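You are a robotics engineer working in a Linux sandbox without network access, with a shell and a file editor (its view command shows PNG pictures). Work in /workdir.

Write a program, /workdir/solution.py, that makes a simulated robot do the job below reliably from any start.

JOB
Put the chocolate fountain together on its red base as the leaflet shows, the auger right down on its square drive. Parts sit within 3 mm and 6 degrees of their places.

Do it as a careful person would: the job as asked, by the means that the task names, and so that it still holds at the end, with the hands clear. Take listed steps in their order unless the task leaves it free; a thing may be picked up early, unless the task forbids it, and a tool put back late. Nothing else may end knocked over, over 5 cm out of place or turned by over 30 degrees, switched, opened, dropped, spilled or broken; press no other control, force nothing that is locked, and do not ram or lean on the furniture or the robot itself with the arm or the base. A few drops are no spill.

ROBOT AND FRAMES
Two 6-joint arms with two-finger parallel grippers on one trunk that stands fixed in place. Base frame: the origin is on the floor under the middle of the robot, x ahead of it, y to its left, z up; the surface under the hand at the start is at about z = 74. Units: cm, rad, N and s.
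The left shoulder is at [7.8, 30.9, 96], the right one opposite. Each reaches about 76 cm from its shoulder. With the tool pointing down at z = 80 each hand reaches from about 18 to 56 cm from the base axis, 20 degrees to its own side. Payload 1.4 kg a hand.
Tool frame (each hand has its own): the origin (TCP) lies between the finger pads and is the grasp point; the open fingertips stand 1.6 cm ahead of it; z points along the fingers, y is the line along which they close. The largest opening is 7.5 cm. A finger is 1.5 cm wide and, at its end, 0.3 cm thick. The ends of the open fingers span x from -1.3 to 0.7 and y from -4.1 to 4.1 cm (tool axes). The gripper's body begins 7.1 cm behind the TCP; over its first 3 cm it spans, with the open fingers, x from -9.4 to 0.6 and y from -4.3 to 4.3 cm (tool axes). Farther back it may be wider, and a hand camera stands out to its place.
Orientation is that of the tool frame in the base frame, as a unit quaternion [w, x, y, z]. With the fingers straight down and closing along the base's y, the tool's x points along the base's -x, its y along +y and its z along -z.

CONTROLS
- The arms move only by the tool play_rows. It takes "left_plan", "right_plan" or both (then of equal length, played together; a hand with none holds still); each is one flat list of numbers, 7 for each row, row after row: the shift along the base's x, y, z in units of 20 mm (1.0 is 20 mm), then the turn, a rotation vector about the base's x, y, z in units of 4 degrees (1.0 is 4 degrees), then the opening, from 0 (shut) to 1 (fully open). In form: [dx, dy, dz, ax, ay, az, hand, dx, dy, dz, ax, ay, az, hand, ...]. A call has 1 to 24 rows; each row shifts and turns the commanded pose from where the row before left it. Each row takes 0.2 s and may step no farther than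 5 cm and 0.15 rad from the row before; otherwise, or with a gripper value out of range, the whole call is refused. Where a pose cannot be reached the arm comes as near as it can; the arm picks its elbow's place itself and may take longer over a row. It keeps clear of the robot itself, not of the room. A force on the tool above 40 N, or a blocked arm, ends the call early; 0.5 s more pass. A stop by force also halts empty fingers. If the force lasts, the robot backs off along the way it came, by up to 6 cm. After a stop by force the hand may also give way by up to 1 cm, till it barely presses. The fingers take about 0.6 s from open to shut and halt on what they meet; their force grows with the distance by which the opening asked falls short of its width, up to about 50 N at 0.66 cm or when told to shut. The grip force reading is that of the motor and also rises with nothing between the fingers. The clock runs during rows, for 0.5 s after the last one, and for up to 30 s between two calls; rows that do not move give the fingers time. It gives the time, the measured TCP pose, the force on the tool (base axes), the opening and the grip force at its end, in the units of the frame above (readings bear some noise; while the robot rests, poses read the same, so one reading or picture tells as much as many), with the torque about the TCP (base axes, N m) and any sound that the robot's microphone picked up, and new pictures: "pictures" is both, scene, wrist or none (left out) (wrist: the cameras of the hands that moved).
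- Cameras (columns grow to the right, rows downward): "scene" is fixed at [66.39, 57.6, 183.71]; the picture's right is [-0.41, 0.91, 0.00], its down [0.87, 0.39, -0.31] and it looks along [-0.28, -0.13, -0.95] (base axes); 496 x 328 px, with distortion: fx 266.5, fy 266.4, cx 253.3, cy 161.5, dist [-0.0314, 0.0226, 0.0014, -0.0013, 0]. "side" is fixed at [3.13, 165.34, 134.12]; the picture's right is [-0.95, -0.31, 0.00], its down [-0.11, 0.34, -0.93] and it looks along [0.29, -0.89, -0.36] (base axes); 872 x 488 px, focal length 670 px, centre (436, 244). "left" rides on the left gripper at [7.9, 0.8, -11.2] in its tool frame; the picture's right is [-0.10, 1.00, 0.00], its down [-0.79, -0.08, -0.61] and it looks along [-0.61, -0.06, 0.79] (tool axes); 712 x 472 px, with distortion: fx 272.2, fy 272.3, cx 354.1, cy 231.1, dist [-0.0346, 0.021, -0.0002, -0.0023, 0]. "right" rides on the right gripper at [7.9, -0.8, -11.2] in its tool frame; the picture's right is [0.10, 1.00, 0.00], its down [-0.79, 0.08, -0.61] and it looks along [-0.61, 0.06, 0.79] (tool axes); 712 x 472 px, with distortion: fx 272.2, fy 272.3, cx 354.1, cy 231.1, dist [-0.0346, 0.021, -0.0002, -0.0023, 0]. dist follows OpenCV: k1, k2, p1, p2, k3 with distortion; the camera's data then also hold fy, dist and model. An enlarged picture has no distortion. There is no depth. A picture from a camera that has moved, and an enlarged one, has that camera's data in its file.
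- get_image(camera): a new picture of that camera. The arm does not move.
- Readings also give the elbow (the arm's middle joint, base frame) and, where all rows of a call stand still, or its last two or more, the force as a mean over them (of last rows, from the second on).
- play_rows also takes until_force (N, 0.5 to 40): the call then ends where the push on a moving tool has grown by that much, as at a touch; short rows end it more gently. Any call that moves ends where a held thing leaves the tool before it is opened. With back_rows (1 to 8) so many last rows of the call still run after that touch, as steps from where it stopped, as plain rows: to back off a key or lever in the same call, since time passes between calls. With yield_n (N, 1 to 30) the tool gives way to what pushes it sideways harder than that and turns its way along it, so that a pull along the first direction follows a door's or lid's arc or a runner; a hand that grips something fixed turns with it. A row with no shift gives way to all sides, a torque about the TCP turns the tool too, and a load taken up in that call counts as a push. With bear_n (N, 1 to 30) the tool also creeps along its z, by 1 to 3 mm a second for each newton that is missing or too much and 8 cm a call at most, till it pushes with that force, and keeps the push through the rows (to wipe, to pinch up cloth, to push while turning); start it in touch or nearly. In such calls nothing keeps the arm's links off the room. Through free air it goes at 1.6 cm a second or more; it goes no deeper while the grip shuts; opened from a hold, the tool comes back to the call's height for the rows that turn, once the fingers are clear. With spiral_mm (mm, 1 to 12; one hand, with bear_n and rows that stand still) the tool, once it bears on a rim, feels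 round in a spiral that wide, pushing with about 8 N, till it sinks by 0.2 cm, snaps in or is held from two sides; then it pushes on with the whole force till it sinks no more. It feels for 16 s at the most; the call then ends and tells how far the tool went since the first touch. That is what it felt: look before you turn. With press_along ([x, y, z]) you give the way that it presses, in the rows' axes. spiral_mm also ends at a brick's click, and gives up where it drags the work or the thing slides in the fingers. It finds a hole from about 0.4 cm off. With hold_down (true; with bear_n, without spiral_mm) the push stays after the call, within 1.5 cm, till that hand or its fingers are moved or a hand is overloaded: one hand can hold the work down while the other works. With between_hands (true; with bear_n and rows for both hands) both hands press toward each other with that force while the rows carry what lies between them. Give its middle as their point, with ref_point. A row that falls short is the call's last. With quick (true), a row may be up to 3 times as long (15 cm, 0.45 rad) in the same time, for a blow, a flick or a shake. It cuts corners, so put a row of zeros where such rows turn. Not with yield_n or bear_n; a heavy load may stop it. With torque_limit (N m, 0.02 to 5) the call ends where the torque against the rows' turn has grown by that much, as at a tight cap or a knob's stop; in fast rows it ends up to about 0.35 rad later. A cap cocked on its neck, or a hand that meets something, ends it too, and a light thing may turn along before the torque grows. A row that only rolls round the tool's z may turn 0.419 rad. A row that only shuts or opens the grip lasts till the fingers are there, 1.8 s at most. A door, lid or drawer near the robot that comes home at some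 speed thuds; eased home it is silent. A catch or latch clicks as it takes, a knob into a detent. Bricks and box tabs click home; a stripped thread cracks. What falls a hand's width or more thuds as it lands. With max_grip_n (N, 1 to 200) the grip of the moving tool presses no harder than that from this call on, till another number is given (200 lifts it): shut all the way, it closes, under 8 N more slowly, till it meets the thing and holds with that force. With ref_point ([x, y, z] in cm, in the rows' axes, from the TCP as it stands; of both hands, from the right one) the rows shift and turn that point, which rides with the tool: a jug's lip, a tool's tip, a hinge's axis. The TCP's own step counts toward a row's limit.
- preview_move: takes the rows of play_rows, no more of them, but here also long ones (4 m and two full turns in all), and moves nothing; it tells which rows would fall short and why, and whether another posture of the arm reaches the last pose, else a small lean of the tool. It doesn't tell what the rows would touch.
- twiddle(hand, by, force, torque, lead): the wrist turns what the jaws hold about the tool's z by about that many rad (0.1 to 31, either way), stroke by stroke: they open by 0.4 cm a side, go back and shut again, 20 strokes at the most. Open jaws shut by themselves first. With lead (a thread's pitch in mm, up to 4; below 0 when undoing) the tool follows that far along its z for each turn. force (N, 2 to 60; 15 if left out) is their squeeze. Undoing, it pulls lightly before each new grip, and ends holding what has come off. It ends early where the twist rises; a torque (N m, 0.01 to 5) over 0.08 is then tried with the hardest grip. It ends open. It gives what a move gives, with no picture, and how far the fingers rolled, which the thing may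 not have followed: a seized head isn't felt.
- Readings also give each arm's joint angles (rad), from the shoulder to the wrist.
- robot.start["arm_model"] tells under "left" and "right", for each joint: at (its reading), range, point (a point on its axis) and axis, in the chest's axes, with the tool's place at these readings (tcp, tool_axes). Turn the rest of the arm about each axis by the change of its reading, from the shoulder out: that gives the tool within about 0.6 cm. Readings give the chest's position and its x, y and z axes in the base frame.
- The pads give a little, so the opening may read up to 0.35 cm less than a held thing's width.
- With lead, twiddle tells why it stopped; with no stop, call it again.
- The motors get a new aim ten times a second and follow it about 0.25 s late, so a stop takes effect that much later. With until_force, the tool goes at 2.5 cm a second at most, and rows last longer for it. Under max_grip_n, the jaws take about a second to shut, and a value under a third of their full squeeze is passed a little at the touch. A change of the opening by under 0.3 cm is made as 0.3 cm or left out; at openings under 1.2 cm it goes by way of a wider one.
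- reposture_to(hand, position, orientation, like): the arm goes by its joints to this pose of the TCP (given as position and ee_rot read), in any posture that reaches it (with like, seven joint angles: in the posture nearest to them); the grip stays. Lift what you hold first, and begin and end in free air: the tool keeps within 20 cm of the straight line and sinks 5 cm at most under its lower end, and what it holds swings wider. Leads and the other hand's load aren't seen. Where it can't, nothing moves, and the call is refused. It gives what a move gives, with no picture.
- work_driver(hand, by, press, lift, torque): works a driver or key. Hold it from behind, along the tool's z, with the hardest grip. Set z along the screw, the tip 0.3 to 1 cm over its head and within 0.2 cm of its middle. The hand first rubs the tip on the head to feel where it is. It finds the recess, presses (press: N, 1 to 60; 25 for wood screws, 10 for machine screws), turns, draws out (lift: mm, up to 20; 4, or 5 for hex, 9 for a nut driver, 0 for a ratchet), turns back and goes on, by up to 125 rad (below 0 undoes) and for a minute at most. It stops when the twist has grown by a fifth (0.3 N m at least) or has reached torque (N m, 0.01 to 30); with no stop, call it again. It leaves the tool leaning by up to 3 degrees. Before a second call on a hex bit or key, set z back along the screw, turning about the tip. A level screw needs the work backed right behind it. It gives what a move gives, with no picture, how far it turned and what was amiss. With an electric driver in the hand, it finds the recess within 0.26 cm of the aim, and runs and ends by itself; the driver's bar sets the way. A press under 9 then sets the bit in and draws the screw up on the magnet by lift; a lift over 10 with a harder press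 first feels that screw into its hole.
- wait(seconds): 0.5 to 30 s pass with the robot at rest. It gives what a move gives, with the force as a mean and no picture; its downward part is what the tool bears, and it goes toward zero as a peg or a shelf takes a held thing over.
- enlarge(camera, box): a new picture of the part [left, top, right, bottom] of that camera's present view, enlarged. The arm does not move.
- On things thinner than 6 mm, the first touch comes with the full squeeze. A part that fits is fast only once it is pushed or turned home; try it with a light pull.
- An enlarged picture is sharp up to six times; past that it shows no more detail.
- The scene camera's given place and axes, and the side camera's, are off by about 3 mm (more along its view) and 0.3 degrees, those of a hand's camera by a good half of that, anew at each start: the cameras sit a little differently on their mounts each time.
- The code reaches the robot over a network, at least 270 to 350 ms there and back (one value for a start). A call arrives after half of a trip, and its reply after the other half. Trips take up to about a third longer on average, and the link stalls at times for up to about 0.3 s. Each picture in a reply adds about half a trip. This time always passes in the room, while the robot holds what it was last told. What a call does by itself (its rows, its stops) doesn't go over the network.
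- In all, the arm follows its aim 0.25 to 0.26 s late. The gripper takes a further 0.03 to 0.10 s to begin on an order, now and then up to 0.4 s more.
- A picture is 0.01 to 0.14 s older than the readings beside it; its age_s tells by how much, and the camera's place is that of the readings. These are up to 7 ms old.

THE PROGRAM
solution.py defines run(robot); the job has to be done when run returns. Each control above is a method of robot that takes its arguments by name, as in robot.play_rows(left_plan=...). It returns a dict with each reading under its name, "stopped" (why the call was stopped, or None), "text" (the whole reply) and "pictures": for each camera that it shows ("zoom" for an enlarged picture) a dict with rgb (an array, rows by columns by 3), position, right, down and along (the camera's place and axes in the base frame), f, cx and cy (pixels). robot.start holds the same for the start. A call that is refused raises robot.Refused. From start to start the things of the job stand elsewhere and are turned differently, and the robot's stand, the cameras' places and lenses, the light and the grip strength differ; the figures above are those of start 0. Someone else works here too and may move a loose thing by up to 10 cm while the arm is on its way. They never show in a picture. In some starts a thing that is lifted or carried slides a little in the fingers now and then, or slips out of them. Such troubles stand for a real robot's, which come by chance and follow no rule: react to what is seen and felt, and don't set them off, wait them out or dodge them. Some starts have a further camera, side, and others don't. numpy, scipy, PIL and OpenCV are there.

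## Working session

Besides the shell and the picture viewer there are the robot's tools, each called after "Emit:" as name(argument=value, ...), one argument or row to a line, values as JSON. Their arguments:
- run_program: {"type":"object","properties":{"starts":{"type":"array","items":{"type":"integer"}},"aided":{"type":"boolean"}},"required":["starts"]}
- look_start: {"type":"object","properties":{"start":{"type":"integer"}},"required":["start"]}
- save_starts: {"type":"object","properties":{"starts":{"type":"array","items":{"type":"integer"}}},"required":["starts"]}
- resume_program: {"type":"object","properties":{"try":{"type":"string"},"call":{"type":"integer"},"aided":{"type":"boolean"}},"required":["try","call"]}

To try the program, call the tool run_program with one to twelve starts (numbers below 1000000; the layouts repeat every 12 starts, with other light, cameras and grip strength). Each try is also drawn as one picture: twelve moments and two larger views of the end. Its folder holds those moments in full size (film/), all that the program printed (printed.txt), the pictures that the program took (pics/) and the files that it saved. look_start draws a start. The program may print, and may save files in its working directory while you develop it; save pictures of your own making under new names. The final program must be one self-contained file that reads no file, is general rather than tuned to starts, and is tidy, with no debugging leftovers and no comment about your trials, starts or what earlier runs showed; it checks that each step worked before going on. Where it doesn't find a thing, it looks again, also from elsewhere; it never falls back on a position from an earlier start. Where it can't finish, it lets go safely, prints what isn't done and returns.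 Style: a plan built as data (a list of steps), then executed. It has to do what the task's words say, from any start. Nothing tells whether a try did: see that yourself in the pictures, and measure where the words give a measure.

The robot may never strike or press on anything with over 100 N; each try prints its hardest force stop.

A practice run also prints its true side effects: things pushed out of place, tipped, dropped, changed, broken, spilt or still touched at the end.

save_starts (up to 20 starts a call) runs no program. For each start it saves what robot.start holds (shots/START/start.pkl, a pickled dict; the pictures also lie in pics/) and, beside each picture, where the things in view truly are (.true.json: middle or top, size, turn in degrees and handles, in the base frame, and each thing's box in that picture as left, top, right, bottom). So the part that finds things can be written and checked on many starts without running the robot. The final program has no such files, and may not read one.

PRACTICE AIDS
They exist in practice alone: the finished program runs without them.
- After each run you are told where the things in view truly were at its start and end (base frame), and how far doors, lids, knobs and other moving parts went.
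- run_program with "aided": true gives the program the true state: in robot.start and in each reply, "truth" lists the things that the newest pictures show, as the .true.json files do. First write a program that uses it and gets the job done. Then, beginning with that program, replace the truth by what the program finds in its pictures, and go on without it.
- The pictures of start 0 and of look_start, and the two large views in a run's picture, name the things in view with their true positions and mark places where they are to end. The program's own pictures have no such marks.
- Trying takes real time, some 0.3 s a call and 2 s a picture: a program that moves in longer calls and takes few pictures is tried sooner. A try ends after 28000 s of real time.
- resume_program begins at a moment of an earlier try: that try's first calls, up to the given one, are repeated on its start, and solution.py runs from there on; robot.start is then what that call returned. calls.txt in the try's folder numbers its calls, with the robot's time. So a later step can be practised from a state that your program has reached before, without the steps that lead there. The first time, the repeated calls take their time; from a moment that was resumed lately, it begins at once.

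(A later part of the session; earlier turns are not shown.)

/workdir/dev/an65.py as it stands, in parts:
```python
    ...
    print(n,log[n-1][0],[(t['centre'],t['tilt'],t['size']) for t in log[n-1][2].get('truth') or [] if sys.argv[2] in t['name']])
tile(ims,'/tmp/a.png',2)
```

```bash
cd /workdir && cat src/h_skills.py
```

```text
# ------------------------------------------------------------ getting about

def perch(arm, bearing):
    """A pose high up and close to the shoulder."""
    return pose(arm.chain.hub * [1, 1, 0] + [30 * np.cos(bearing), 30 * np.sin(bearing), 111],
                tool_axes(bearing, 35 * DEG))


def vantage(arm, point, poses, distance, aside=0, slant=17):
    """A free tool pose from which the hand's camera shows a point clear of the fingers."""
    sight, tools, costs = rot([0, -17 * DEG, 0]) @ UP, [], []
    for tilt, turn, far in product(range(-32, 73, 8), range(-45, 46, 15), (1, 1.2, 1.45, 1.8)):
        R = tool_axes(bearing_of(arm, point) + turn * DEG, tilt * DEG)
        tools.append(pose(point - R @ (far * distance * sight + arm.mount[:3, 3]), R))
        costs.append(0.05 * abs(abs(tilt - 17) - slant) + 0.01 * abs(tilt)
                     + 0.03 * abs(turn - aside) + 4 * (far - 1))
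    tools = np.array(tools)
    costs = costs + strain(arm, tools)
    costs[room(arm, tools, arm.width, poses, load=arm.burden).min(0) < arm.margin + 0.5] = np.inf
    if not np.isfinite(costs).any():
        raise Setback(f"the {arm.side} hand cannot look there")
    return tools[costs.argmin()]


class Hands:
    """The moves and looks that all the work is made of."""

    def __init__(self, robot):
        self.world = World(robot)
        self.arms, self.poses = self.world.arms, self.world.poses
        self.parked = {}

    def go(self, arm, goal):
        """Travel clear of the things, with the other arm out of the way."""
        for other in self.arms:
            if other is not arm and other not in self.parked:
                self.park(other)
        try:
            self.travel(arm, goal)
        except Setback:
            arm.shunned.append(goal)
            raise
        self.glance()

    def travel(self, arm, goal):
        self.parked.pop(arm, None)
        arm.follow(route(arm, goal, self.poses))

    def park(self, arm, bearing=95):
        """Swing an arm out to its own side."""
        if self.parked.get(arm) == bearing:
            return
        rest, start = perch(arm, np.sign(arm.chain.hub[1]) * bearing * DEG), arm.tool
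        if self.world.ground:
            self.travel(arm, rest)
        else:
            high = perch(arm, bearing_of(arm, start[:3, 3]))
            arm.follow(np.vstack([arm.line(start, high, 3), arm.line(high, rest, 3.5)]))
        self.parked[arm] = bearing

    def glance(self):
        """Check with the scene camera that no loose thing has been moved."""
        world, view = self.world, self.world.scene_view()
        for name in world.loose:
            group = world.group(name)
            fit = Fit(view, [(SHAPES[each], self.poses[each]) for each in group],
                      looseness(name, self.poses[name]), world.others(*group)).search()
            if fit.count > 25 and fit.support < GOOD and self.chase(name, "scene", view):
                raise Setback(f"the {name} has been moved")

    def look(self, arm, wanted=None, least=0.7 * GOOD):
        """Look with a hand, and follow up things that are no longer where they were."""
        view, fits = self.world.look(arm)
        for name in self.world.loose:
            group = self.world.group(name)
            seen, needed = [fits[each] for each in group if each in fits], wanted in group
            plain = sum(fit.count for fit in seen) > (25 if needed else 70) and name != "board"
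            if plain and max(fit.merit for fit in seen) < (least if needed else 0.7 * GOOD):
                if self.chase(name, None, view, needed) and (needed or not arm.load):
                    raise Setback(f"the {name} has been moved")
                if needed:
                    raise Lost(name, self.poses[name])
        return view

    def chase(self, name, camera, view, needed=False):
        """Seek a thing round the place where it should have been; tells if it is found anew."""
        before = middle_of(name, self.poses[name])
        fit = self.world.hunt(name, camera, view, before, 11)
        found = fit and (needed or fit.merit > GOOD + 0.1
                         and np.linalg.norm(middle_of(name, fit.pose) - before) > 1.5)
        if found:
            self.world.adopt(name, fit)
        return found

    def view_of(self, arm, name, distance, aside=0, slant=17):
        """Go and look at a thing with a hand."""
        middle = middle_of(name, self.poses[name])
        self.go(arm, vantage(arm, middle, self.poses, distance, aside, slant))
        return self.look(arm, name)

    def calibrate(self, arm, name):
        """Learn an arm's errors from some looks before it goes near anything."""
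        if arm.margin > Arm.CLOSE:
            for aside in (-25, 25):
                self.view_of(arm, name, 36, aside)
            arm.margin = Arm.CLOSE

    def seek(self, swivels):
        """Seek the missing things: with the scene camera, the arms aside, then with the hands."""
        world = self.world
        for bearing in swivels:
            if world.missing:
                for arm in self.arms:
                    self.park(arm, bearing)
                world.survey("scene", world.scene_view(), askew=bearing != swivels[0])
        world.missing = [name for name in world.missing if name != "board"]
        for aside, arm in product((30, -30), self.arms):
            if world.missing and self.poses:
                places = world.hints(world.missing[0]) + [T[:3, 3] for T in self.poses.values()]
                with suppress(Setback):
                    self.go(arm, vantage(arm, places[0], self.poses, 45, aside))
                    world.survey(arm.side, world.look(arm)[0], askew=aside < 0)

    def find(self):
        """Make sure that it is known where everything is."""
        for arm in self.arms:
            if arm.load and self.world.missing:
                with suppress(Setback):
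                    self.go(arm, arm.lifted)
                    self.world.survey("scene", self.world.scene_view())
        for swivels in (95, 135, 60), (110, 75):
            self.seek(swivels)
        if self.world.missing:
            raise Stuck("cannot find the " + ", ".join(self.world.missing))
        self.world.ground = self.world.ground or ground_of(self.poses)


# ------------------------------------------------------------ handling parts

def settled(hold, grip, point):
    """A part's pose in the hand once the pads have centred a point of it and squared its wall."""
    hold = shifted(hold, [0, -apply(hold, point)[1], 0])
    tilt = np.arctan2(hold[1, 2], -hold[2, 2])
    rocked = (grip.touch == PINCH) * (np.copysign(grip.tilts[0] * DEG, tilt) - tilt)
    return about(apply(hold, point), rot([rocked, 0, 0])) @ hold


class Job(Hands):
    """Taking parts, moving them about the table and fitting them."""

    def close_in(self, step, choice):
        """Bring the open fingers round a part, looking on the way."""
        arm, name = choice.arm, step.part
        for share in (0.35, 0, 0, 0):
            self.look(arm, name, 0.9 * GOOD)
            start, goal = arm.tool[:3, 3], self.poses[name] @ choice.grasp
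            if strain(arm, goal[None], 0.15 if share else -0.15)[0] == np.inf:
                raise Setback(f"the {name} is out of reach for that grasp")
            if share:
                arm.move(backed(goal, share), 1.5)
            else:
                arm.settle(goal, choice.grip.touch)
                if np.linalg.norm(arm.tool[:3, 3] - start) < 0.6:
                    break

    def take(self, step, choice):
        """Grip a part and lift it free."""
        arm, name, grip = choice.arm, step.part, choice.grip
        self.calibrate(arm, name)
        arm.open_to(gape(grip))
        entry = backed(self.poses[name] @ choice.grasp)
        self.go(arm, entry)
        try:
            self.close_in(step, choice)
            T = self.poses[name]
            hold = inv(arm.tool) @ T
            arm.open_to(0)
            if abs(arm.width - grip.width + 0.15) > min(0.45, 0.55 * grip.width):
                raise Setback(f"the {name} is not between the fingers")
        except Setback:
            arm.shunned.append(entry)
            arm.open_to(gape(grip))
            arm.move(entry, 1.2)
            raise
        rise, point = rise_of(step, T, self.poses), apply(choice.grasp, grip.touch)
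        arm.load, arm.grip = name, grip
        arm.hold = hold = settled(hold, grip, point)
        self.world.remove(name)
        arm.lifted = shifted(arm.tool, rise * UP)
        arm.move(arm.lifted, 0.8)
        self.look(arm)
        slid = np.linalg.norm(apply(arm.hold, point) - apply(hold, point))
        if slid > 0.8 and T[2, 3] < TABLE + 4 and not step.twists:
            self.lower(arm, T)
            raise Setback(f"the {name} has slid in the fingers")

    def let_go(self, arm):
        """Open the fingers and draw the hand away."""
        arm.relax()
        arm.load = None
        arm.open_to(gape(arm.grip))
        arm.move(backed(arm.tool), 1.2)

    def lower(self, arm, spot):
        """Let the held part down on the table, let go and see where it is."""
        name = arm.load
        arm.carry(shifted(spot, 0.6 * UP))
        arm.carry(shifted(spot, -0.3 * UP), 0.4, learn=False)
        self.world.put(name, pose([*arm.held[:2, 3], spot[2, 3]], spot[:3, :3]))
        self.let_go(arm)
        self.look(arm, name)

    def set_down(self, arm, spot):
        """Carry the held part to a pose on the table and leave it there."""
        cost, turn = best_turn(arm, STEPS[arm.load], spot, self.poses)
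        if cost == np.inf:
            raise Setback(f"the {arm.load} cannot be put there as it is held")
        self.go(arm, shifted(spot @ turn, 2.6 * UP) @ inv(arm.hold))
        self.look(arm)
        self.lower(arm, spot @ turn)

    def put_away(self, arm):
        """Set the held part down wherever the hand can."""
        spot = Prospect(self.arms, STEPS[arm.load], self.poses).refuge(arm, self.world.ground)
        if spot is None:
            raise Setback(f"there is no place to put the {arm.load} down")
        self.set_down(arm, spot)

    def release(self, arm):
        """Lower the held part onto whatever is under it, and let go."""
        start = arm.held
        with suppress(Setback):
            self.sink(arm, lambda height: shifted(start, (TABLE + height - start[2, 3]) * UP), 0)
        self.let_go(arm)

    def read_drive(self, arm):
        """Read from close by how the square drive is turned."""
        for aside in (0, 30, -30):
            if "drive" not in self.poses:
                top = self.poses["base"][:3, 3] + 9.5 * UP
                self.go(arm, vantage(arm, top, self.poses, 20, aside))
                view = self.look(arm, "base")
                T = pose(self.poses["base"][:3, 3] + 8.7 * UP)
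                fit = self.world.read_turn(arm, view, "drive", T, TURNS[:9],
                                           spread([0.12, 0.12, 0.05], 0.2))
                if fit.merit > 0.8 * GOOD:
                    self.world.fix("drive", pose(T[:3, 3], rot(yaw(fit.pose) * UP)))

    def read_twirl(self, arm, name):
        """Read from the side how a part is turned round its axis."""
        view = self.view_of(arm, name, 25, slant=45 if lean(self.poses[name]) < 0.5 else 17)
        T = self.poses[name]
        fit = self.world.read_turn(arm, view, name, T, TURNS[::3], spread(0.3, 0.2))
        if fit.merit > GOOD:
            self.world.put(name, pose([*fit.pose[:2, 3], T[2, 3]], fit.pose[:3, :3]),
                           looseness(name, T) / 9)

    def choose(self, step, far):
        """The best grasp for a part, if possible by the arm that is nearest to some far parts."""
        nearest = [[min(self.arms, key=partial(range_of, T=self.poses[s.part]))] for s in far]
        for arms in [*nearest, self.arms]:
            choice = Prospect(arms, step, self.poses).direct(self.poses[step.part])
            if choice.cost < np.inf:
                return choice
        raise Lost(step.part, self.poses[step.part], "cannot be taken as it seems to lie")

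    def fetch(self, step, far):
        """Take a part by a grasp that can put it in its place; gives the arm."""
        choice = self.choose(step, far)
        self.calibrate(choice.arm, "base")
        if step.twists:
            self.read_drive(choice.arm)
            self.read_twirl(choice.arm, step.part)
            choice = self.choose(step, far)
        self.take(step, choice)
        return choice.arm

    def rake(self, arm, step):
        """Draw a part nearer, with the held part's foot in its opening."""
        name = step.part
        choice, spot = Prospect(self.arms, step, self.poses).haul(arm, self.world.ground)
        if spot is None:
            return

        def hook(height):
            return shifted(choice.grasp, self.poses[name][:3, 3] + height * UP)

        way = (spot - self.poses[name])[:3, 3] * [1, 1, 0]
        length = np.linalg.norm(way)
        self.go(arm, shifted(hook(2), way * min(1, 11 / length)) @ inv(arm.hold))
        for height in (3, 1.5, 0):
            self.look(arm, name)
            arm.carry(hook(height), 0.5 * max(height, 1.4))
        strokes = 1 + int(length / 7)
        try:
            for _ in range(strokes):
                self.world.put(name, shifted(self.poses[name], way / strokes))
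                arm.carry(hook(0), 0.9)
                self.look(arm, name)
                self.glance()
        finally:
            arm.move(shifted(arm.tool, 3 * UP), 0.8)

    def stand_off(self, arm, tool):
        """A pose short of another, from where the load does not hide what is under that one."""
        back = -unit(tool[:3, 2] * [1, 1, 0])
        tools = np.array([shifted(tool, far * back + high * UP)
                          for far in (10, 7, 4, 0) for high in (2, 5, 0)])
        fine = np.isfinite(strain(arm, tools)) & (
            room(arm, tools, arm.width, self.poses, load=arm.burden).min(0) > 1.4)
        return tools[fine.argmax()] if fine.any() else tool

    def seat(self, arm, step):
        """Bring the held part over the base, lower it through each narrow place and let go."""
        cost, turn = seating_turn(arm, step, self.poses)
        if cost == np.inf:
            raise Setback(f"the {step.part} cannot be put in its place as it is held")

        def place(height, twist=0):
            T = shifted(seat_of(step, self.poses), (height - step.seat) * UP)
            return T @ turn @ spun(twist * DEG)[0]

        above = step.gates[0][0] + 1.6
        self.go(arm, self.stand_off(arm, place(above) @ inv(arm.hold)))
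        self.look(arm, "base")
        self.go(arm, place(above) @ inv(arm.hold))
        try:
            for gate in step.gates:
                self.thread(arm, step, place, *gate)
        except Setback:
            if arm.load:  # Otherwise it has slipped, and may well have fallen into its place.
                arm.carry(shifted(arm.held, max((place(above) - arm.held)[2, 3], 0.1) * UP))
                raise
        self.world.fix(step.part, pose(place(step.seat)[:3, 3], rot(yaw(arm.held) * UP)))
        self.let_go(arm)
        self.inspect(arm, step)

    def sink(self, arm, place, height, stroke=1.3, learn=True):
        """Lower the held part in strokes; tells whether it got there without catching."""
        start = (arm.held - place(0))[2, 3]
        count = int(np.ceil(max(start - height, 0) / stroke))
        for aim in np.linspace(start, height, count + 1)[1:]:
            arm.carry(place(aim), learn=learn)
            if (arm.held - place(aim))[2, 3] > 0.45:
                return False
        return True

    def thread(self, arm, step, place, gate, leeway):
        """Pass a narrow place, and go home if it is the last.

        The joints run true only while they keep their direction, so the part glides down on its
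        aim, and goes back up for a fresh run if it is off the axis or catches.
        """
        last = gate == step.gates[-1][0]
        for attempt in range(14):
            twists = step.twists or (0,)
            aimed = partial(place, twist=twists[attempt % len(twists)])
            self.sink(arm, aimed, gate + 1.6)
            self.look(arm, "base")
            for height in (1.1, 0.7, 0.35) if last else (0.7,):
                arm.carry(aimed(gate + height))
            if np.hypot(*(arm.held - aimed(0))[:2, 3]) < leeway * (1.1 + 0.15 * attempt):
                arm.carry(aimed(gate - 0.6), learn=False)
                if last:
                    self.look(arm)
                through = (arm.held - aimed(gate))[2, 3] < -0.25
                if through and (not last or self.home(arm, step, aimed)):
                    return
            arm.carry(aimed(gate + 1.9))
        raise Setback(f"the {step.part} does not go down")

    def home(self, arm, step, place):
        """Press the held part lightly to its seat; tells whether it is there."""
        self.sink(arm, place, step.seat + 0.2, learn=False)
        for press in (0.2, 0.5):
            arm.carry(place(step.seat - press), learn=False)
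            self.look(arm)
            if (arm.held - place(step.seat))[2, 3] < 0.2 and lean(arm.held) < 4 * DEG:
                return True
        return False

    def inspect(self, arm, step):
        """Check with the fingers clear that a part sits in its place."""
        name, view = step.part, self.look(arm)
        T, others = self.poses[name], self.world.others(name)
        for rise in (0, *(gate - step.seat for gate, _ in step.gates)):
            doubt = spread([0.12, 0.12, 0.6], [3, 3, 0]) * (4 if rise else 1) + twirl(name, T)
            fit = Fit(view, [(SHAPES[name], shifted(T, rise * UP))], doubt, others).search()
            if fit.count < 40 and not rise:
                return
            if fit.merit > (GOOD if rise else 0.8 * GOOD):
                break
        else:
            self.world.remove(name)
            raise Lost(name, T)
        if abs(fit.pose - T)[2, 3] > 0.35 or lean(fit.pose) > 5 * DEG:
            self.world.remove(name)
            self.world.put(name, fit.pose, spread(0.2, 1))
            raise Setback(f"the {name} does not sit in its place")
```

```bash
cd /workdir && cat > dev/mont.py <<'E'
import sys,cv2,numpy as np,glob
d=sys.argv[1]; names=sys.argv[3:]; cols=int(sys.argv[2])
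W=1500//cols; H=int(W*472/712)
ims=[]
for n in names:
    im=cv2.imread(f'{d}/pics/{n}.png'); im=cv2.resize(im,(W,H),interpolation=cv2.INTER_AREA if im.shape[1]>W else cv2.INTER_CUBIC)
    cv2.putText(im,n,(4,16),0,.55,(0,255,255),1,cv2.LINE_AA); ims.append(im)
while len(ims)%cols: ims.append(np.zeros_like(ims[0]))
cv2.imwrite('/tmp/a.png',np.vstack([np.hstack(ims[i:i+cols]) for i in range(0,len(ims),cols)]))
E
python3 dev/mont.py runs/033_start303 3 035_left 041_left 048_left 054_left 058_scene 060_left 069_left 073_scene 075_left 079_left 087_left 094_scene
```

```text
(no output)
```

View /tmp/a.png

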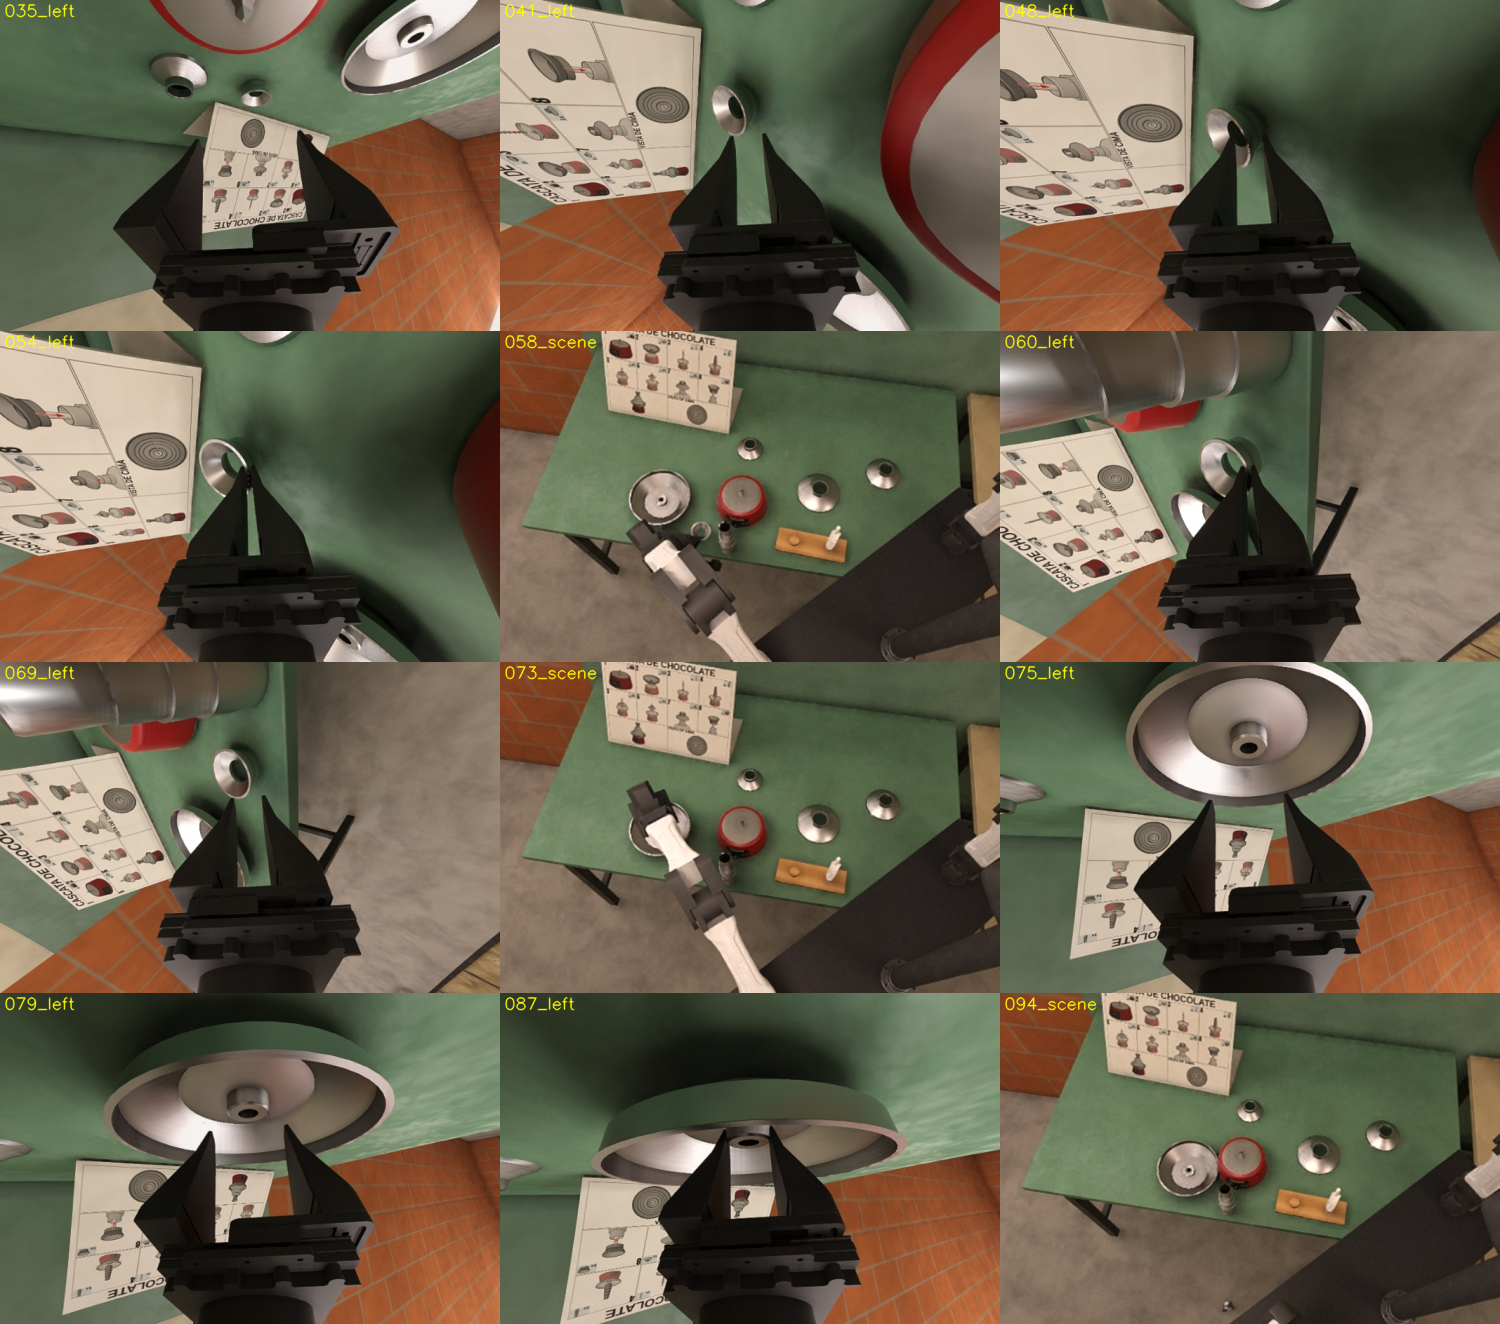

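```bash
cd /workdir && ls runs/033_start301/pics | grep png | grep -v zoom | sort -n | head -150 | tr '\n' ' '; cat src/f_planner.py
```

```text
000_left.png 000_right.png 000_scene.png 000_side.png 008_scene.png 027_scene.png 029_left.png 032_scene.png 034_left.png 038_scene.png 040_left.png 044_left.png 048_left.png 055_left.png 058_scene.png 060_left.png 063_scene.png 065_left.png 077_left.png 080_scene.png 096_scene.png 106_scene.png 108_left.png 112_left.png 116_left.png 122_left.png 125_scene.png 137_left.png 140_scene.png 142_left.png 148_left.png 154_left.png 160_left.png 162_scene.png 164_left.png 167_scene.png 179_left.png 184_scene.png 186_left.png 189_left.png 193_left.png 198_left.png 200_scene.png 212_left.png 215_scene.png 218_left.png 224_left.png 229_left.png 234_left.png 238_scene.png 240_left.png 244_scene.png 268_scene.png 292_scene.png 305_scene.png 329_scene.png 353_scene.png 377_scene.png 379_right.png 402_scene.png 404_right.png 429_scene.png 452_scene.png 476_scene.png 498_scene.png 500_left.png 527_scene.png 529_right.png 555_scene.png 557_left.png 583_scene.png 586_right.png 613_scene.png 615_left.png 619_scene.png 642_scene.png 665_scene.png 687_scene.png 689_left.png 714_scene.png 716_right.png 732_scene.png 734_left.png 738_scene.png 759_scene.png 782_scene.png 805_scene.png 828_scene.png 830_left.png 855_scene.png 857_right.png 882_scene.png 884_left.png 909_scene.png 911_right.png 935_scene.png 958_scene.png 981_scene.png 983_left.png 1008_scene.png 1010_right.png 1035_scene.png 1037_left.png 1062_scene.png 1064_right.png 

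# ---------------------------------------------------------------- planning

TURNS = np.arange(36) * 10 * DEG
HOPELESS = 40
COLUMN = Shape([(0, 0, 0), (6, 0, 0), (6, 14, 0), (0, 14, 0)])
STAND = Post([(12, 52, 0), (12, 52, 7)]), pose([3.7, 0, 82.4])
ROBOT = [("stand", *STAND), *(("shoulder", COLUMN, pose([6, y, 88])) for y in (30, -30))]

Choice = namedtuple("Choice", "cost arm grasp grip", defaults=[None] * 3)


def backed(tools, share=1.0):
    """Tool poses drawn up and a little back, clear of what lay between the fingers."""
    way, across = 6 * UP - tools[..., :3, 2] * [1.5, 1.5, 0], tools[..., :3, 1]
    return shifted(tools, share * (way - across * (way * across).sum(-1, keepdims=True)))


def seat_of(step, poses):
    """Where a part is to end."""
    guide = "drive" if step.part == "auger" and "drive" in poses else "base"
    return pose([*poses[step.onto][:2, 3], poses["base"][2, 3] + step.seat],
                rot(yaw(poses[guide]) * UP))


def rise_of(step, T, poses):
    """How far a part has to be lifted from a pose to come free."""
    on_base = np.hypot(*(T[:2, 3] - poses["base"][:2, 3])) < 2
    return max(2.6, on_base * (poses["base"][2, 3] + step.gates[0][0] + 1.3 - T[2, 3]))


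def grasps_of(step):
    """Tool poses in the part's frame, by kind and turn; each kind's cost and grip."""
    grips, first = zip(*(
        (grip, pose(grip.point, tool_axes(0, tilt * DEG) @ rot(roll * DEG * UP))
         @ pose(np.negative(grip.touch)))
        for grip in step.grips for tilt in grip.tilts for roll in grip.rolls))
    return spun(TURNS) @ np.array(first)[:, None], 0.25 * np.arange(len(grips)), grips


def room(arm, tools, width, poses, close=(), load=None):
    """The least gaps at each tool pose: to the things, and to the table and close things."""
    centres, radii = arm.balls(tools, width)
    if load is not None:
        shape, hold = load
        rims = np.vstack([circle(r, 18) + z * UP for r, z in zip(shape.r, shape.z) if r])
        centres = np.concatenate([centres, apply_each(tools, apply(hold, rims))], 1)
        radii = np.r_[radii, np.full(len(rims), 0.1)]
    gaps = np.array([np.full(len(tools), 9.0), (centres[..., 2] - radii).min(1) - TABLE])
    for name, shape, T in [*((name, BULK[name], T) for name, T in poses.items()), *ROBOT]:
        own = apply(inv(T), centres)
        near = (np.hypot(own[..., 0], own[..., 1]) - radii < shape.radius + 5) & (
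            abs(own[..., 2] - shape.height / 2) - radii < shape.height / 2 + 5)
        gap = np.full(near.shape, 9.0)
        gap[near] = shape.distance(own[near])
        kind = int(name in close)
        gaps[kind] = np.minimum(gaps[kind], (gap - radii).min(1))
    return gaps


def strain(arm, tools, spare=0.15):
    """The cost of the arm's postures; infinite where it has not some reach to spare."""
    q, stretch = arm.solve(tools)
    leeway = np.minimum(q - arm.chain.limits[0], arm.chain.limits[1] - q).min(1)
    cost = (0.8 / np.maximum(stretch, 0.1) + 0.1 / np.maximum(leeway, 0.01)
            + 0.6 * (q[:, 4] - np.pi / 2) ** 2 + 0.2 * q[:, 5] ** 2)
    return np.where((stretch > spare) & (leeway > 0.05), cost, np.inf)


def handling(arm, step, T, tools, grip, poses):
    """The cost of taking or leaving a part at a pose with each of some tool poses."""
    rise = rise_of(step, T, poses)
    others = {name: P for name, P in poses.items() if name != step.part}
    ways = [(backed(tools, share), {**others, step.part: T}) for share in (0, 0.5, 1)]
    ways += [(shifted(tools, share * rise * UP), others) for share in (0.5, 1)]
    cost = np.max([strain(arm, way) for way, _ in ways], 0) + 3 * abs(tools[:, 2, 1])
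    for failed in arm.shunned:
        cost += 2 * (np.linalg.norm(tools[:, :3, :3] - failed[:3, :3], axis=(1, 2)) < 0.2)
    crowding = np.zeros(len(tools))
    for way, things in ways:
        free = np.isfinite(cost + crowding)
        if free.any():
            wide, tight = room(arm, way[free], gape(grip), things, [step.part])
            crowding[free] = np.maximum(crowding[free], np.where(
                (wide > 0.5) & (tight > 0), 0.6 * np.maximum(2.2 - wide, 0) ** 2, np.inf))
    return cost + crowding


def grasp_costs(arm, step, T, poses, wanted=None):
    """The cost of handling a part at a pose, by kind of grasp and turn."""
    grasps, _, grips = grasps_of(step)
    costs = np.full(grasps.shape[:2], np.inf)
    for grip in step.grips:
        kinds = np.array([g is grip for g in grips]) & (True if wanted is None else wanted)
        if kinds.any():
            costs[kinds] = handling(arm, step, T, (T @ grasps[kinds]).reshape(-1, 4, 4), grip,
                                    poses).reshape(-1, len(TURNS))
    return costs


def cheapest(arm, step, costs):
    grasps, liking, grips = grasps_of(step)
    costs = costs + liking[:, None]
    kind, turn = np.unravel_index(costs.argmin(), costs.shape)
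    return Choice(costs[kind, turn], arm, grasps[kind, turn], grips[kind])


def seating_costs(arm, step, poses):
    """The cost of putting a part in its place, by the grasp that holds it."""
    costs = grasp_costs(arm, step, seat_of(step, poses), poses)
    period = len(TURNS) // 4 if step.part == "auger" and "drive" in poses else 1
    return np.min([np.roll(costs, k, 1) for k in range(0, len(TURNS), period)], 0)


def best_turn(arm, step, T, poses, by=5):
    """How to turn a held part about its axis to leave it at a pose: the cost and the turn."""
    turns = spun(np.arange(0, 360, by) * DEG)
    costs = handling(arm, step, T, T @ turns @ inv(arm.hold), arm.grip, poses)
    return costs.min(), turns[costs.argmin()]


def seating_turn(arm, step, poses):
    return best_turn(arm, step, seat_of(step, poses), poses, 90 if step.twists else 5)


def ground_of(poses):
    """The part of the table that the things show to be there."""
    feet = [T[:2, 3] + way * BULK[name].radius * (name != "board")
            for name, T in poses.items() for way in spun(TURNS)[:, :2, 0]]
    return Solid([(x, y, z) for x, y in feet for z in (0, 2 * TABLE)])


def clear_at(spots, name, radius, poses):
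    """Which spots of the table leave a part clear of other things."""
    clear = np.ones(len(spots), bool)
    for other, T in poses.items():
        for height in (0.5, 2, 4) if other != name else ():
            clear &= BULK[other].distance(apply(inv(T), spots + height * UP)) > radius
            clear &= np.hypot(*(spots - middle_of(other, T))[:, :2].T) > radius
    return clear


def free_spots(name, radius, poses, ground):
    """Spots on the table's known ground where there is room for a part."""
    spots = np.array([(x, y, TABLE) for x in range(20, 80, 3) for y in range(-60, 90, 3)])
    spots = spots[ground.distance(spots) < 0.5 - min(radius, 3.5)]
    return spots[clear_at(spots, name, radius + 2, poses)]


def bearing_of(arm, point):
    return np.arctan2(*(point[:2] - arm.chain.hub[:2])[::-1])


def range_of(arm, T):
    return np.hypot(*(T[:2, 3] - arm.chain.hub[:2]))


class Prospect:
    """The ways to bring a part to its place, once the parts before it are in theirs."""

    def __init__(self, arms, step, poses):
        self.arms, self.step, self.poses, self.later = arms, step, poses, dict(poses)
        for earlier in PLAN[:list(STEPS).index(step.part)]:
            self.later[earlier.part] = seat_of(earlier, self.later)
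        self.seating = {arm: seating_costs(arm, step, self.later) for arm in arms}
        self.least = min(costs.min() for costs in self.seating.values())

    def direct(self, T, error=0):
        """The best grasp that takes the part from a pose straight to its place."""
        things = {name: shifted(P, error) for name, P in self.later.items()}
        return min((cheapest(arm, self.step, costs + grasp_costs(
            arm, self.step, shifted(T, error), things, np.isfinite(costs).any(1)))
            for arm, costs in self.seating.items()), key=lambda choice: choice.cost)

    def worst(self, T):
        """The cost of that, should the robot stand a little off from where it seems to."""
        return max(self.direct(T, error).cost for error in circle(1.5, 5))

    def stopover(self, T, able, leaving, ground, may_lie=True):
        """The best choice that leaving(pose) offers for a pose on the table, and that pose."""
        name, best = self.step.part, (Choice(np.inf), None)
        placing = [arm for arm in self.arms if np.isfinite(self.seating[arm]).any()] or able
        ways = [(UPRIGHT, BULK[name].radius, 12, 50)]
        if name in SIDE and may_lie:
            ways.append((lying(name, 30), max(BULK[name].height / 2, 3), 3, 12))
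        for rests, radius, fewest, most in ways:
            spots = free_spots(name, radius, self.poses, ground)
            awkward = 0.15 * np.linalg.norm(spots - T[:3, 3], axis=1)
            for group in (able, placing):
                far = np.array([np.hypot(*(spots - arm.chain.hub)[:, :2].T) for arm in group])
                awkward += np.maximum(abs(far - 48) - 10, 0).min(0)
            for rank, spot in enumerate(spots[np.argsort(awkward)][:most]):
                for rest in rests:
                    P = shifted(rest, spot - middle_of(name, rest) * [1, 1, 0])
                    choice = leaving(P)
                    if choice.cost + min(self.least, HOPELESS) < best[0].cost:
                        cost = choice.cost + min(self.direct(P).cost, HOPELESS)
                        if cost < best[0].cost:
                            best = choice._replace(cost=cost), P
                if rank >= fewest and best[0].cost < HOPELESS:
                    return best
        return best

    def detour(self, ground, due):
        """The best grasp and pose for first moving the part to where it can be taken later on."""
        step = self.step._replace(grips=self.step.grips + self.step.spares)
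        T = self.poses[step.part]
        taking = {arm: grasp_costs(arm, step, T, self.poses) for arm in self.arms}
        able = [arm for arm in self.arms if np.isfinite(taking[arm]).any()]

        def leaving(P):
            return min((cheapest(arm, step, taking[arm] + grasp_costs(
                arm, step, P, self.poses, np.isfinite(taking[arm]).any(1)).min(1)[:, None])
                for arm in able), key=lambda choice: choice.cost)

        if not able:
            return Choice(np.inf), None
        return self.stopover(T, able, leaving, ground, may_lie=due or lean(T) > 0.5)

    def refuge(self, arm, ground):
        """The best pose on the table for the part as a hand holds it."""
        return self.stopover(arm.held, [arm], lambda P: Choice(
            best_turn(arm, self.step, P, self.poses)[0]), ground)[1]

    def haul(self, arm, ground):
        """The best way to hook the part by its opening with the held one, and where to draw it."""
        name, T = self.step.part, self.poses[self.step.part]
        others = {other: P for other, P in self.poses.items() if other != name}
        hooks = np.array([
            pose((SHAPES[name].height - 0.8) * UP,
                 tool_axes(bearing_of(arm, T[:3, 3]) + aside * DEG, tilt * DEG) @ arm.hold[:3, :3])
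            for aside, tilt in product(range(-30, 31, 6), range(30, 106, 3))])
        slants = np.array([lean(hook) / DEG for hook in hooks])
        hooks, slants = hooks[slants < 52], slants[slants < 52]

        def leaving(P):
            way = np.linspace(T[:3, 3], P[:3, 3], 8)
            if not clear_at(way[1:], name, SHAPES[name].radius + 0.7, self.poses).all():
                return Choice(np.inf)
            costs = 0.004 * (slants - 30) ** 2 + 0.2 * np.linalg.norm(way[-1] - way[0])
            tools = np.vstack([shifted(hooks, spot + high * UP)
                               for spot in way for high in (0, 3)]) @ inv(arm.hold)
            wide = room(arm, tools, arm.width, others, load=arm.burden)[0]
            costs += np.where(wide > 1, strain(arm, tools), np.inf).reshape(-1, len(hooks)).max(0)
            return Choice(costs.min(), arm, hooks[costs.argmin()])

        return self.stopover(T, [arm], leaving, ground, may_lie=False)


def waypoints(arm, ends):
    """Poses that a way between two others might pass: above them, and scattered round them."""
    hub, chance, tools = arm.chain.hub, np.random.default_rng(0), []
    for T in ends:
        out = (T[:3, 3] - hub) * [1, 1, 0]
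        for radius, height in product((99, 60, 50, 40), np.arange(T[2, 3] + 3, 122, 3)):
            inward = out * min(0, radius / np.linalg.norm(out) - 1)
            tools.append(shifted(T, (height - T[2, 3]) * UP + inward))
        for size in np.linspace(0.2, 1, 70):
            swivel, turn, tip, far, high = size * chance.uniform(-1, 1, 5)
            R = rot(0.8 * turn * UP) @ T[:3, :3] @ rot([0, 0.5 * tip, 0])
            point = T[:3, 3] + unit(out) * 7 * (far - size) + (14 * size + 12 * high) * UP
            tools.append(about(hub, rot(0.5 * swivel * UP)) @ pose(point, R))
    return np.array(tools)


def route(arm, goal, poses):
    """A short path of tool poses that keeps the arm and its load clear of the things."""
    ends = np.array([arm.tool, goal])

    def gaps(tools):
        wide, low = room(arm, tools, arm.width, poses, load=arm.burden)
        return np.minimum(wide, low + 0.5)

    def free(tools, margin):
        away = np.linalg.norm(tools[:, None, :3, 3] - ends[:, :3, 3], axis=2)
        need = np.minimum((at_ends - 0.3 + 0.06 * margin * away).min(1), margin)
        return (np.isfinite(strain(arm, tools)) | (away.min(1) < 2.5)) & (gaps(tools) >= need)

    at_ends, passes = gaps(ends), waypoints(arm, ends)
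    for leg_of, margin in product((partial(arm.line, pace=2.8, turn=0.12), arm.sweep),
                                  arm.margin * np.array([1, 0.7, 0.45])):
        nodes = np.vstack([ends, passes[free(passes, margin)]])
        places = np.c_[nodes[:, :3, 3], 6 * nodes[:, :3, :3].reshape(-1, 9)]
        lengths, lines = np.linalg.norm(places[:, None] - places, axis=2) + 4, {}
        while len(lines) < 600:
            way, before = [1], dijkstra(lengths, indices=0, return_predecessors=True)[1]
            while way[0] > 0:
                way.insert(0, before[way[0]])
            if way[0] < 0:
                break
            legs = list(zip(way, way[1:]))
            for a, b in set(legs) - set(lines):
                lines[a, b] = leg_of(nodes[a], nodes[b])
                if not free(lines[a, b], margin).all():
                    lengths[a, b] = np.inf
                    lengths[a, 2:] += 0.5 * (a > 1)
                    lengths[2:, b] += 0.5 * (b > 1)
            if all(lengths[leg] < np.inf for leg in legs):
                return np.vstack([lines[leg] for leg in legs])
    raise Setback(f"the {arm.side} arm finds no free way")
```

```bash
cd /workdir && python3 dev/mont.py runs/033_start301 4 008_scene 027_scene 029_left 034_left 048_left 055_left 058_scene 060_left 063_scene 065_left 077_left 080_scene 096_scene 106_scene 108_left 116_left 122_left 125_scene 137_left 140_scene
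```

```text
(no output)
```

View /tmp/a.png

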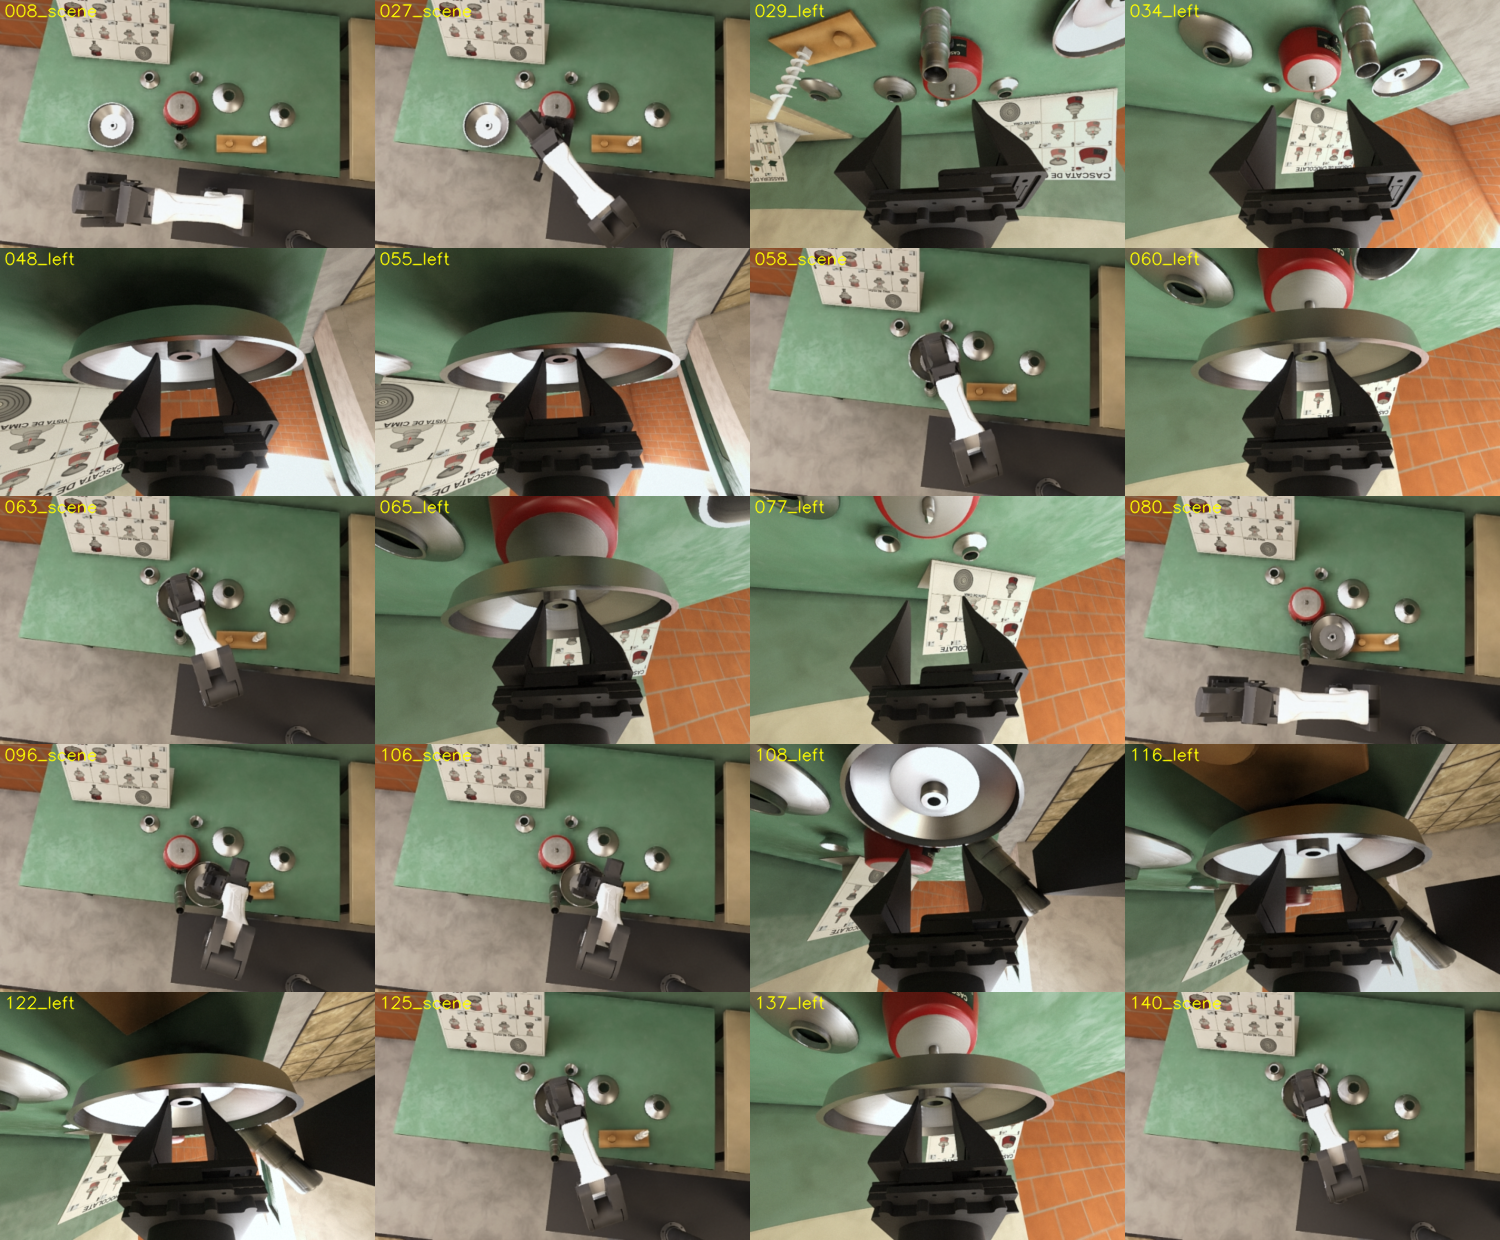

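```bash
cd /workdir && cat dev/plantest.py; ls shots | wc -l; ls shots | tr '\n' ' '; sed -n 40,62p runs/033_start301/calls.txt; cat runs/033_start301/pics/065_left.json | head -c 600; nproc
```

```text
from util import *
import sys
def layout(i):
    s=start_of(i); P=true_things(s['truth'])
    if 'tower' not in P: P['tower']=pose([33.1,-24.3,76.2],rot([0,0,-72*DEG])@rot([0,94.4*DEG,0]))@pose([0,0,-7.7])
    return s,P
def desc(c,T):
    if c.arm is None or c.cost==np.inf: return 'NONE'
    G=T@c.grasp; b=np.arctan2(*(G[:2,3]-c.arm.chain.hub[:2])[::-1])
    return f"{c.arm.side[0]} t{np.arccos(-c.grasp[2,2])/DEG:.0f} w{c.grip.width} h{wrap(np.arctan2(-G[0,1],G[1,1])-b)/DEG:.0f} c{c.cost:.1f}"
class J: pass
def simulate(s,P,first=0,last=7,ground=None,event=None):
    j=J(); j.arms=[Arm(Stub(s),x) for x in('left','right')]; j.world=J(); j.world.ground=ground or ground_of(P); j.poses=P; out=[]; ok=True
    for k,step in list(enumerate(PLAN))[first:last]:
        for rep in range(2):
            for st,c,spot in detours(j,PLAN[k:last] if not event else PLAN[k:last][:7 if k<2 else 2]):
                out.append(f"[stage {st.part} {desc(c,P[st.part])} -> {spot[:2,3].round()} lean {lean(spot)/DEG:.0f}]"); P[st.part]=spot
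            if not (event and rep==0 and event(step.part,P,out)): break
        c=Prospect(j.arms,step,P).direct(P[step.part]); ok&=c.cost<np.inf
        out.append(f"{step.part}: {desc(c,P[step.part])}")
        P[step.part]=seat_of(step,P)
        if not ok: break
    return ok,out
def one(i):
    t0=time.time(); s,P=layout(i); ok,out=simulate(s,P)
    return f'{i} {time.time()-t0:.0f}s '+' | '.join(out)
if __name__=='__main__':
    from multiprocessing import Pool
    with Pool(2) as p:
        for r in p.imap(one,map(int,sys.argv[1:])): print(r,flush=True)
32
0 1 10 104 11 116 12 13 14 15 16 17 18 19 2 20 21 22 23 3 32 4 44 5 56 6 68 7 8 80 9 92 40 69.7 s play_rows
41 71.1 s play_rows
42 73.3 s play_rows
43 74.6 s wait
44 74.9 s get_image
45 80.5 s play_rows
46 80.7 s get_image
47 82.4 s wait
48 82.7 s get_image
49 86.1 s play_rows
50 86.5 s get_image
51 88.1 s wait
52 88.5 s get_image
53 90.1 s play_rows
54 91.0 s play_rows
55 92.1 s play_rows
56 94.2 s play_rows
57 95.9 s play_rows
58 96.9 s play_rows
59 98.1 s play_rows
60 100.8 s play_rows
61 102.2 s wait
62 102.5 s get_image
{"position": [26.78, 40.93, 92.26], "right": [-0.3708, 0.9283, 0.0277], "down": [0.207, 0.0535, 0.9769], "along": [0.9053, 0.368, -0.212], "f": 272.2, "cx": 354.1, "cy": 231.1, "fy": 272.3, "dist": [-0.0346, 0.021, -0.0002, -0.0023, 0], "model": "radial", "age_s": 0.035}2
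```

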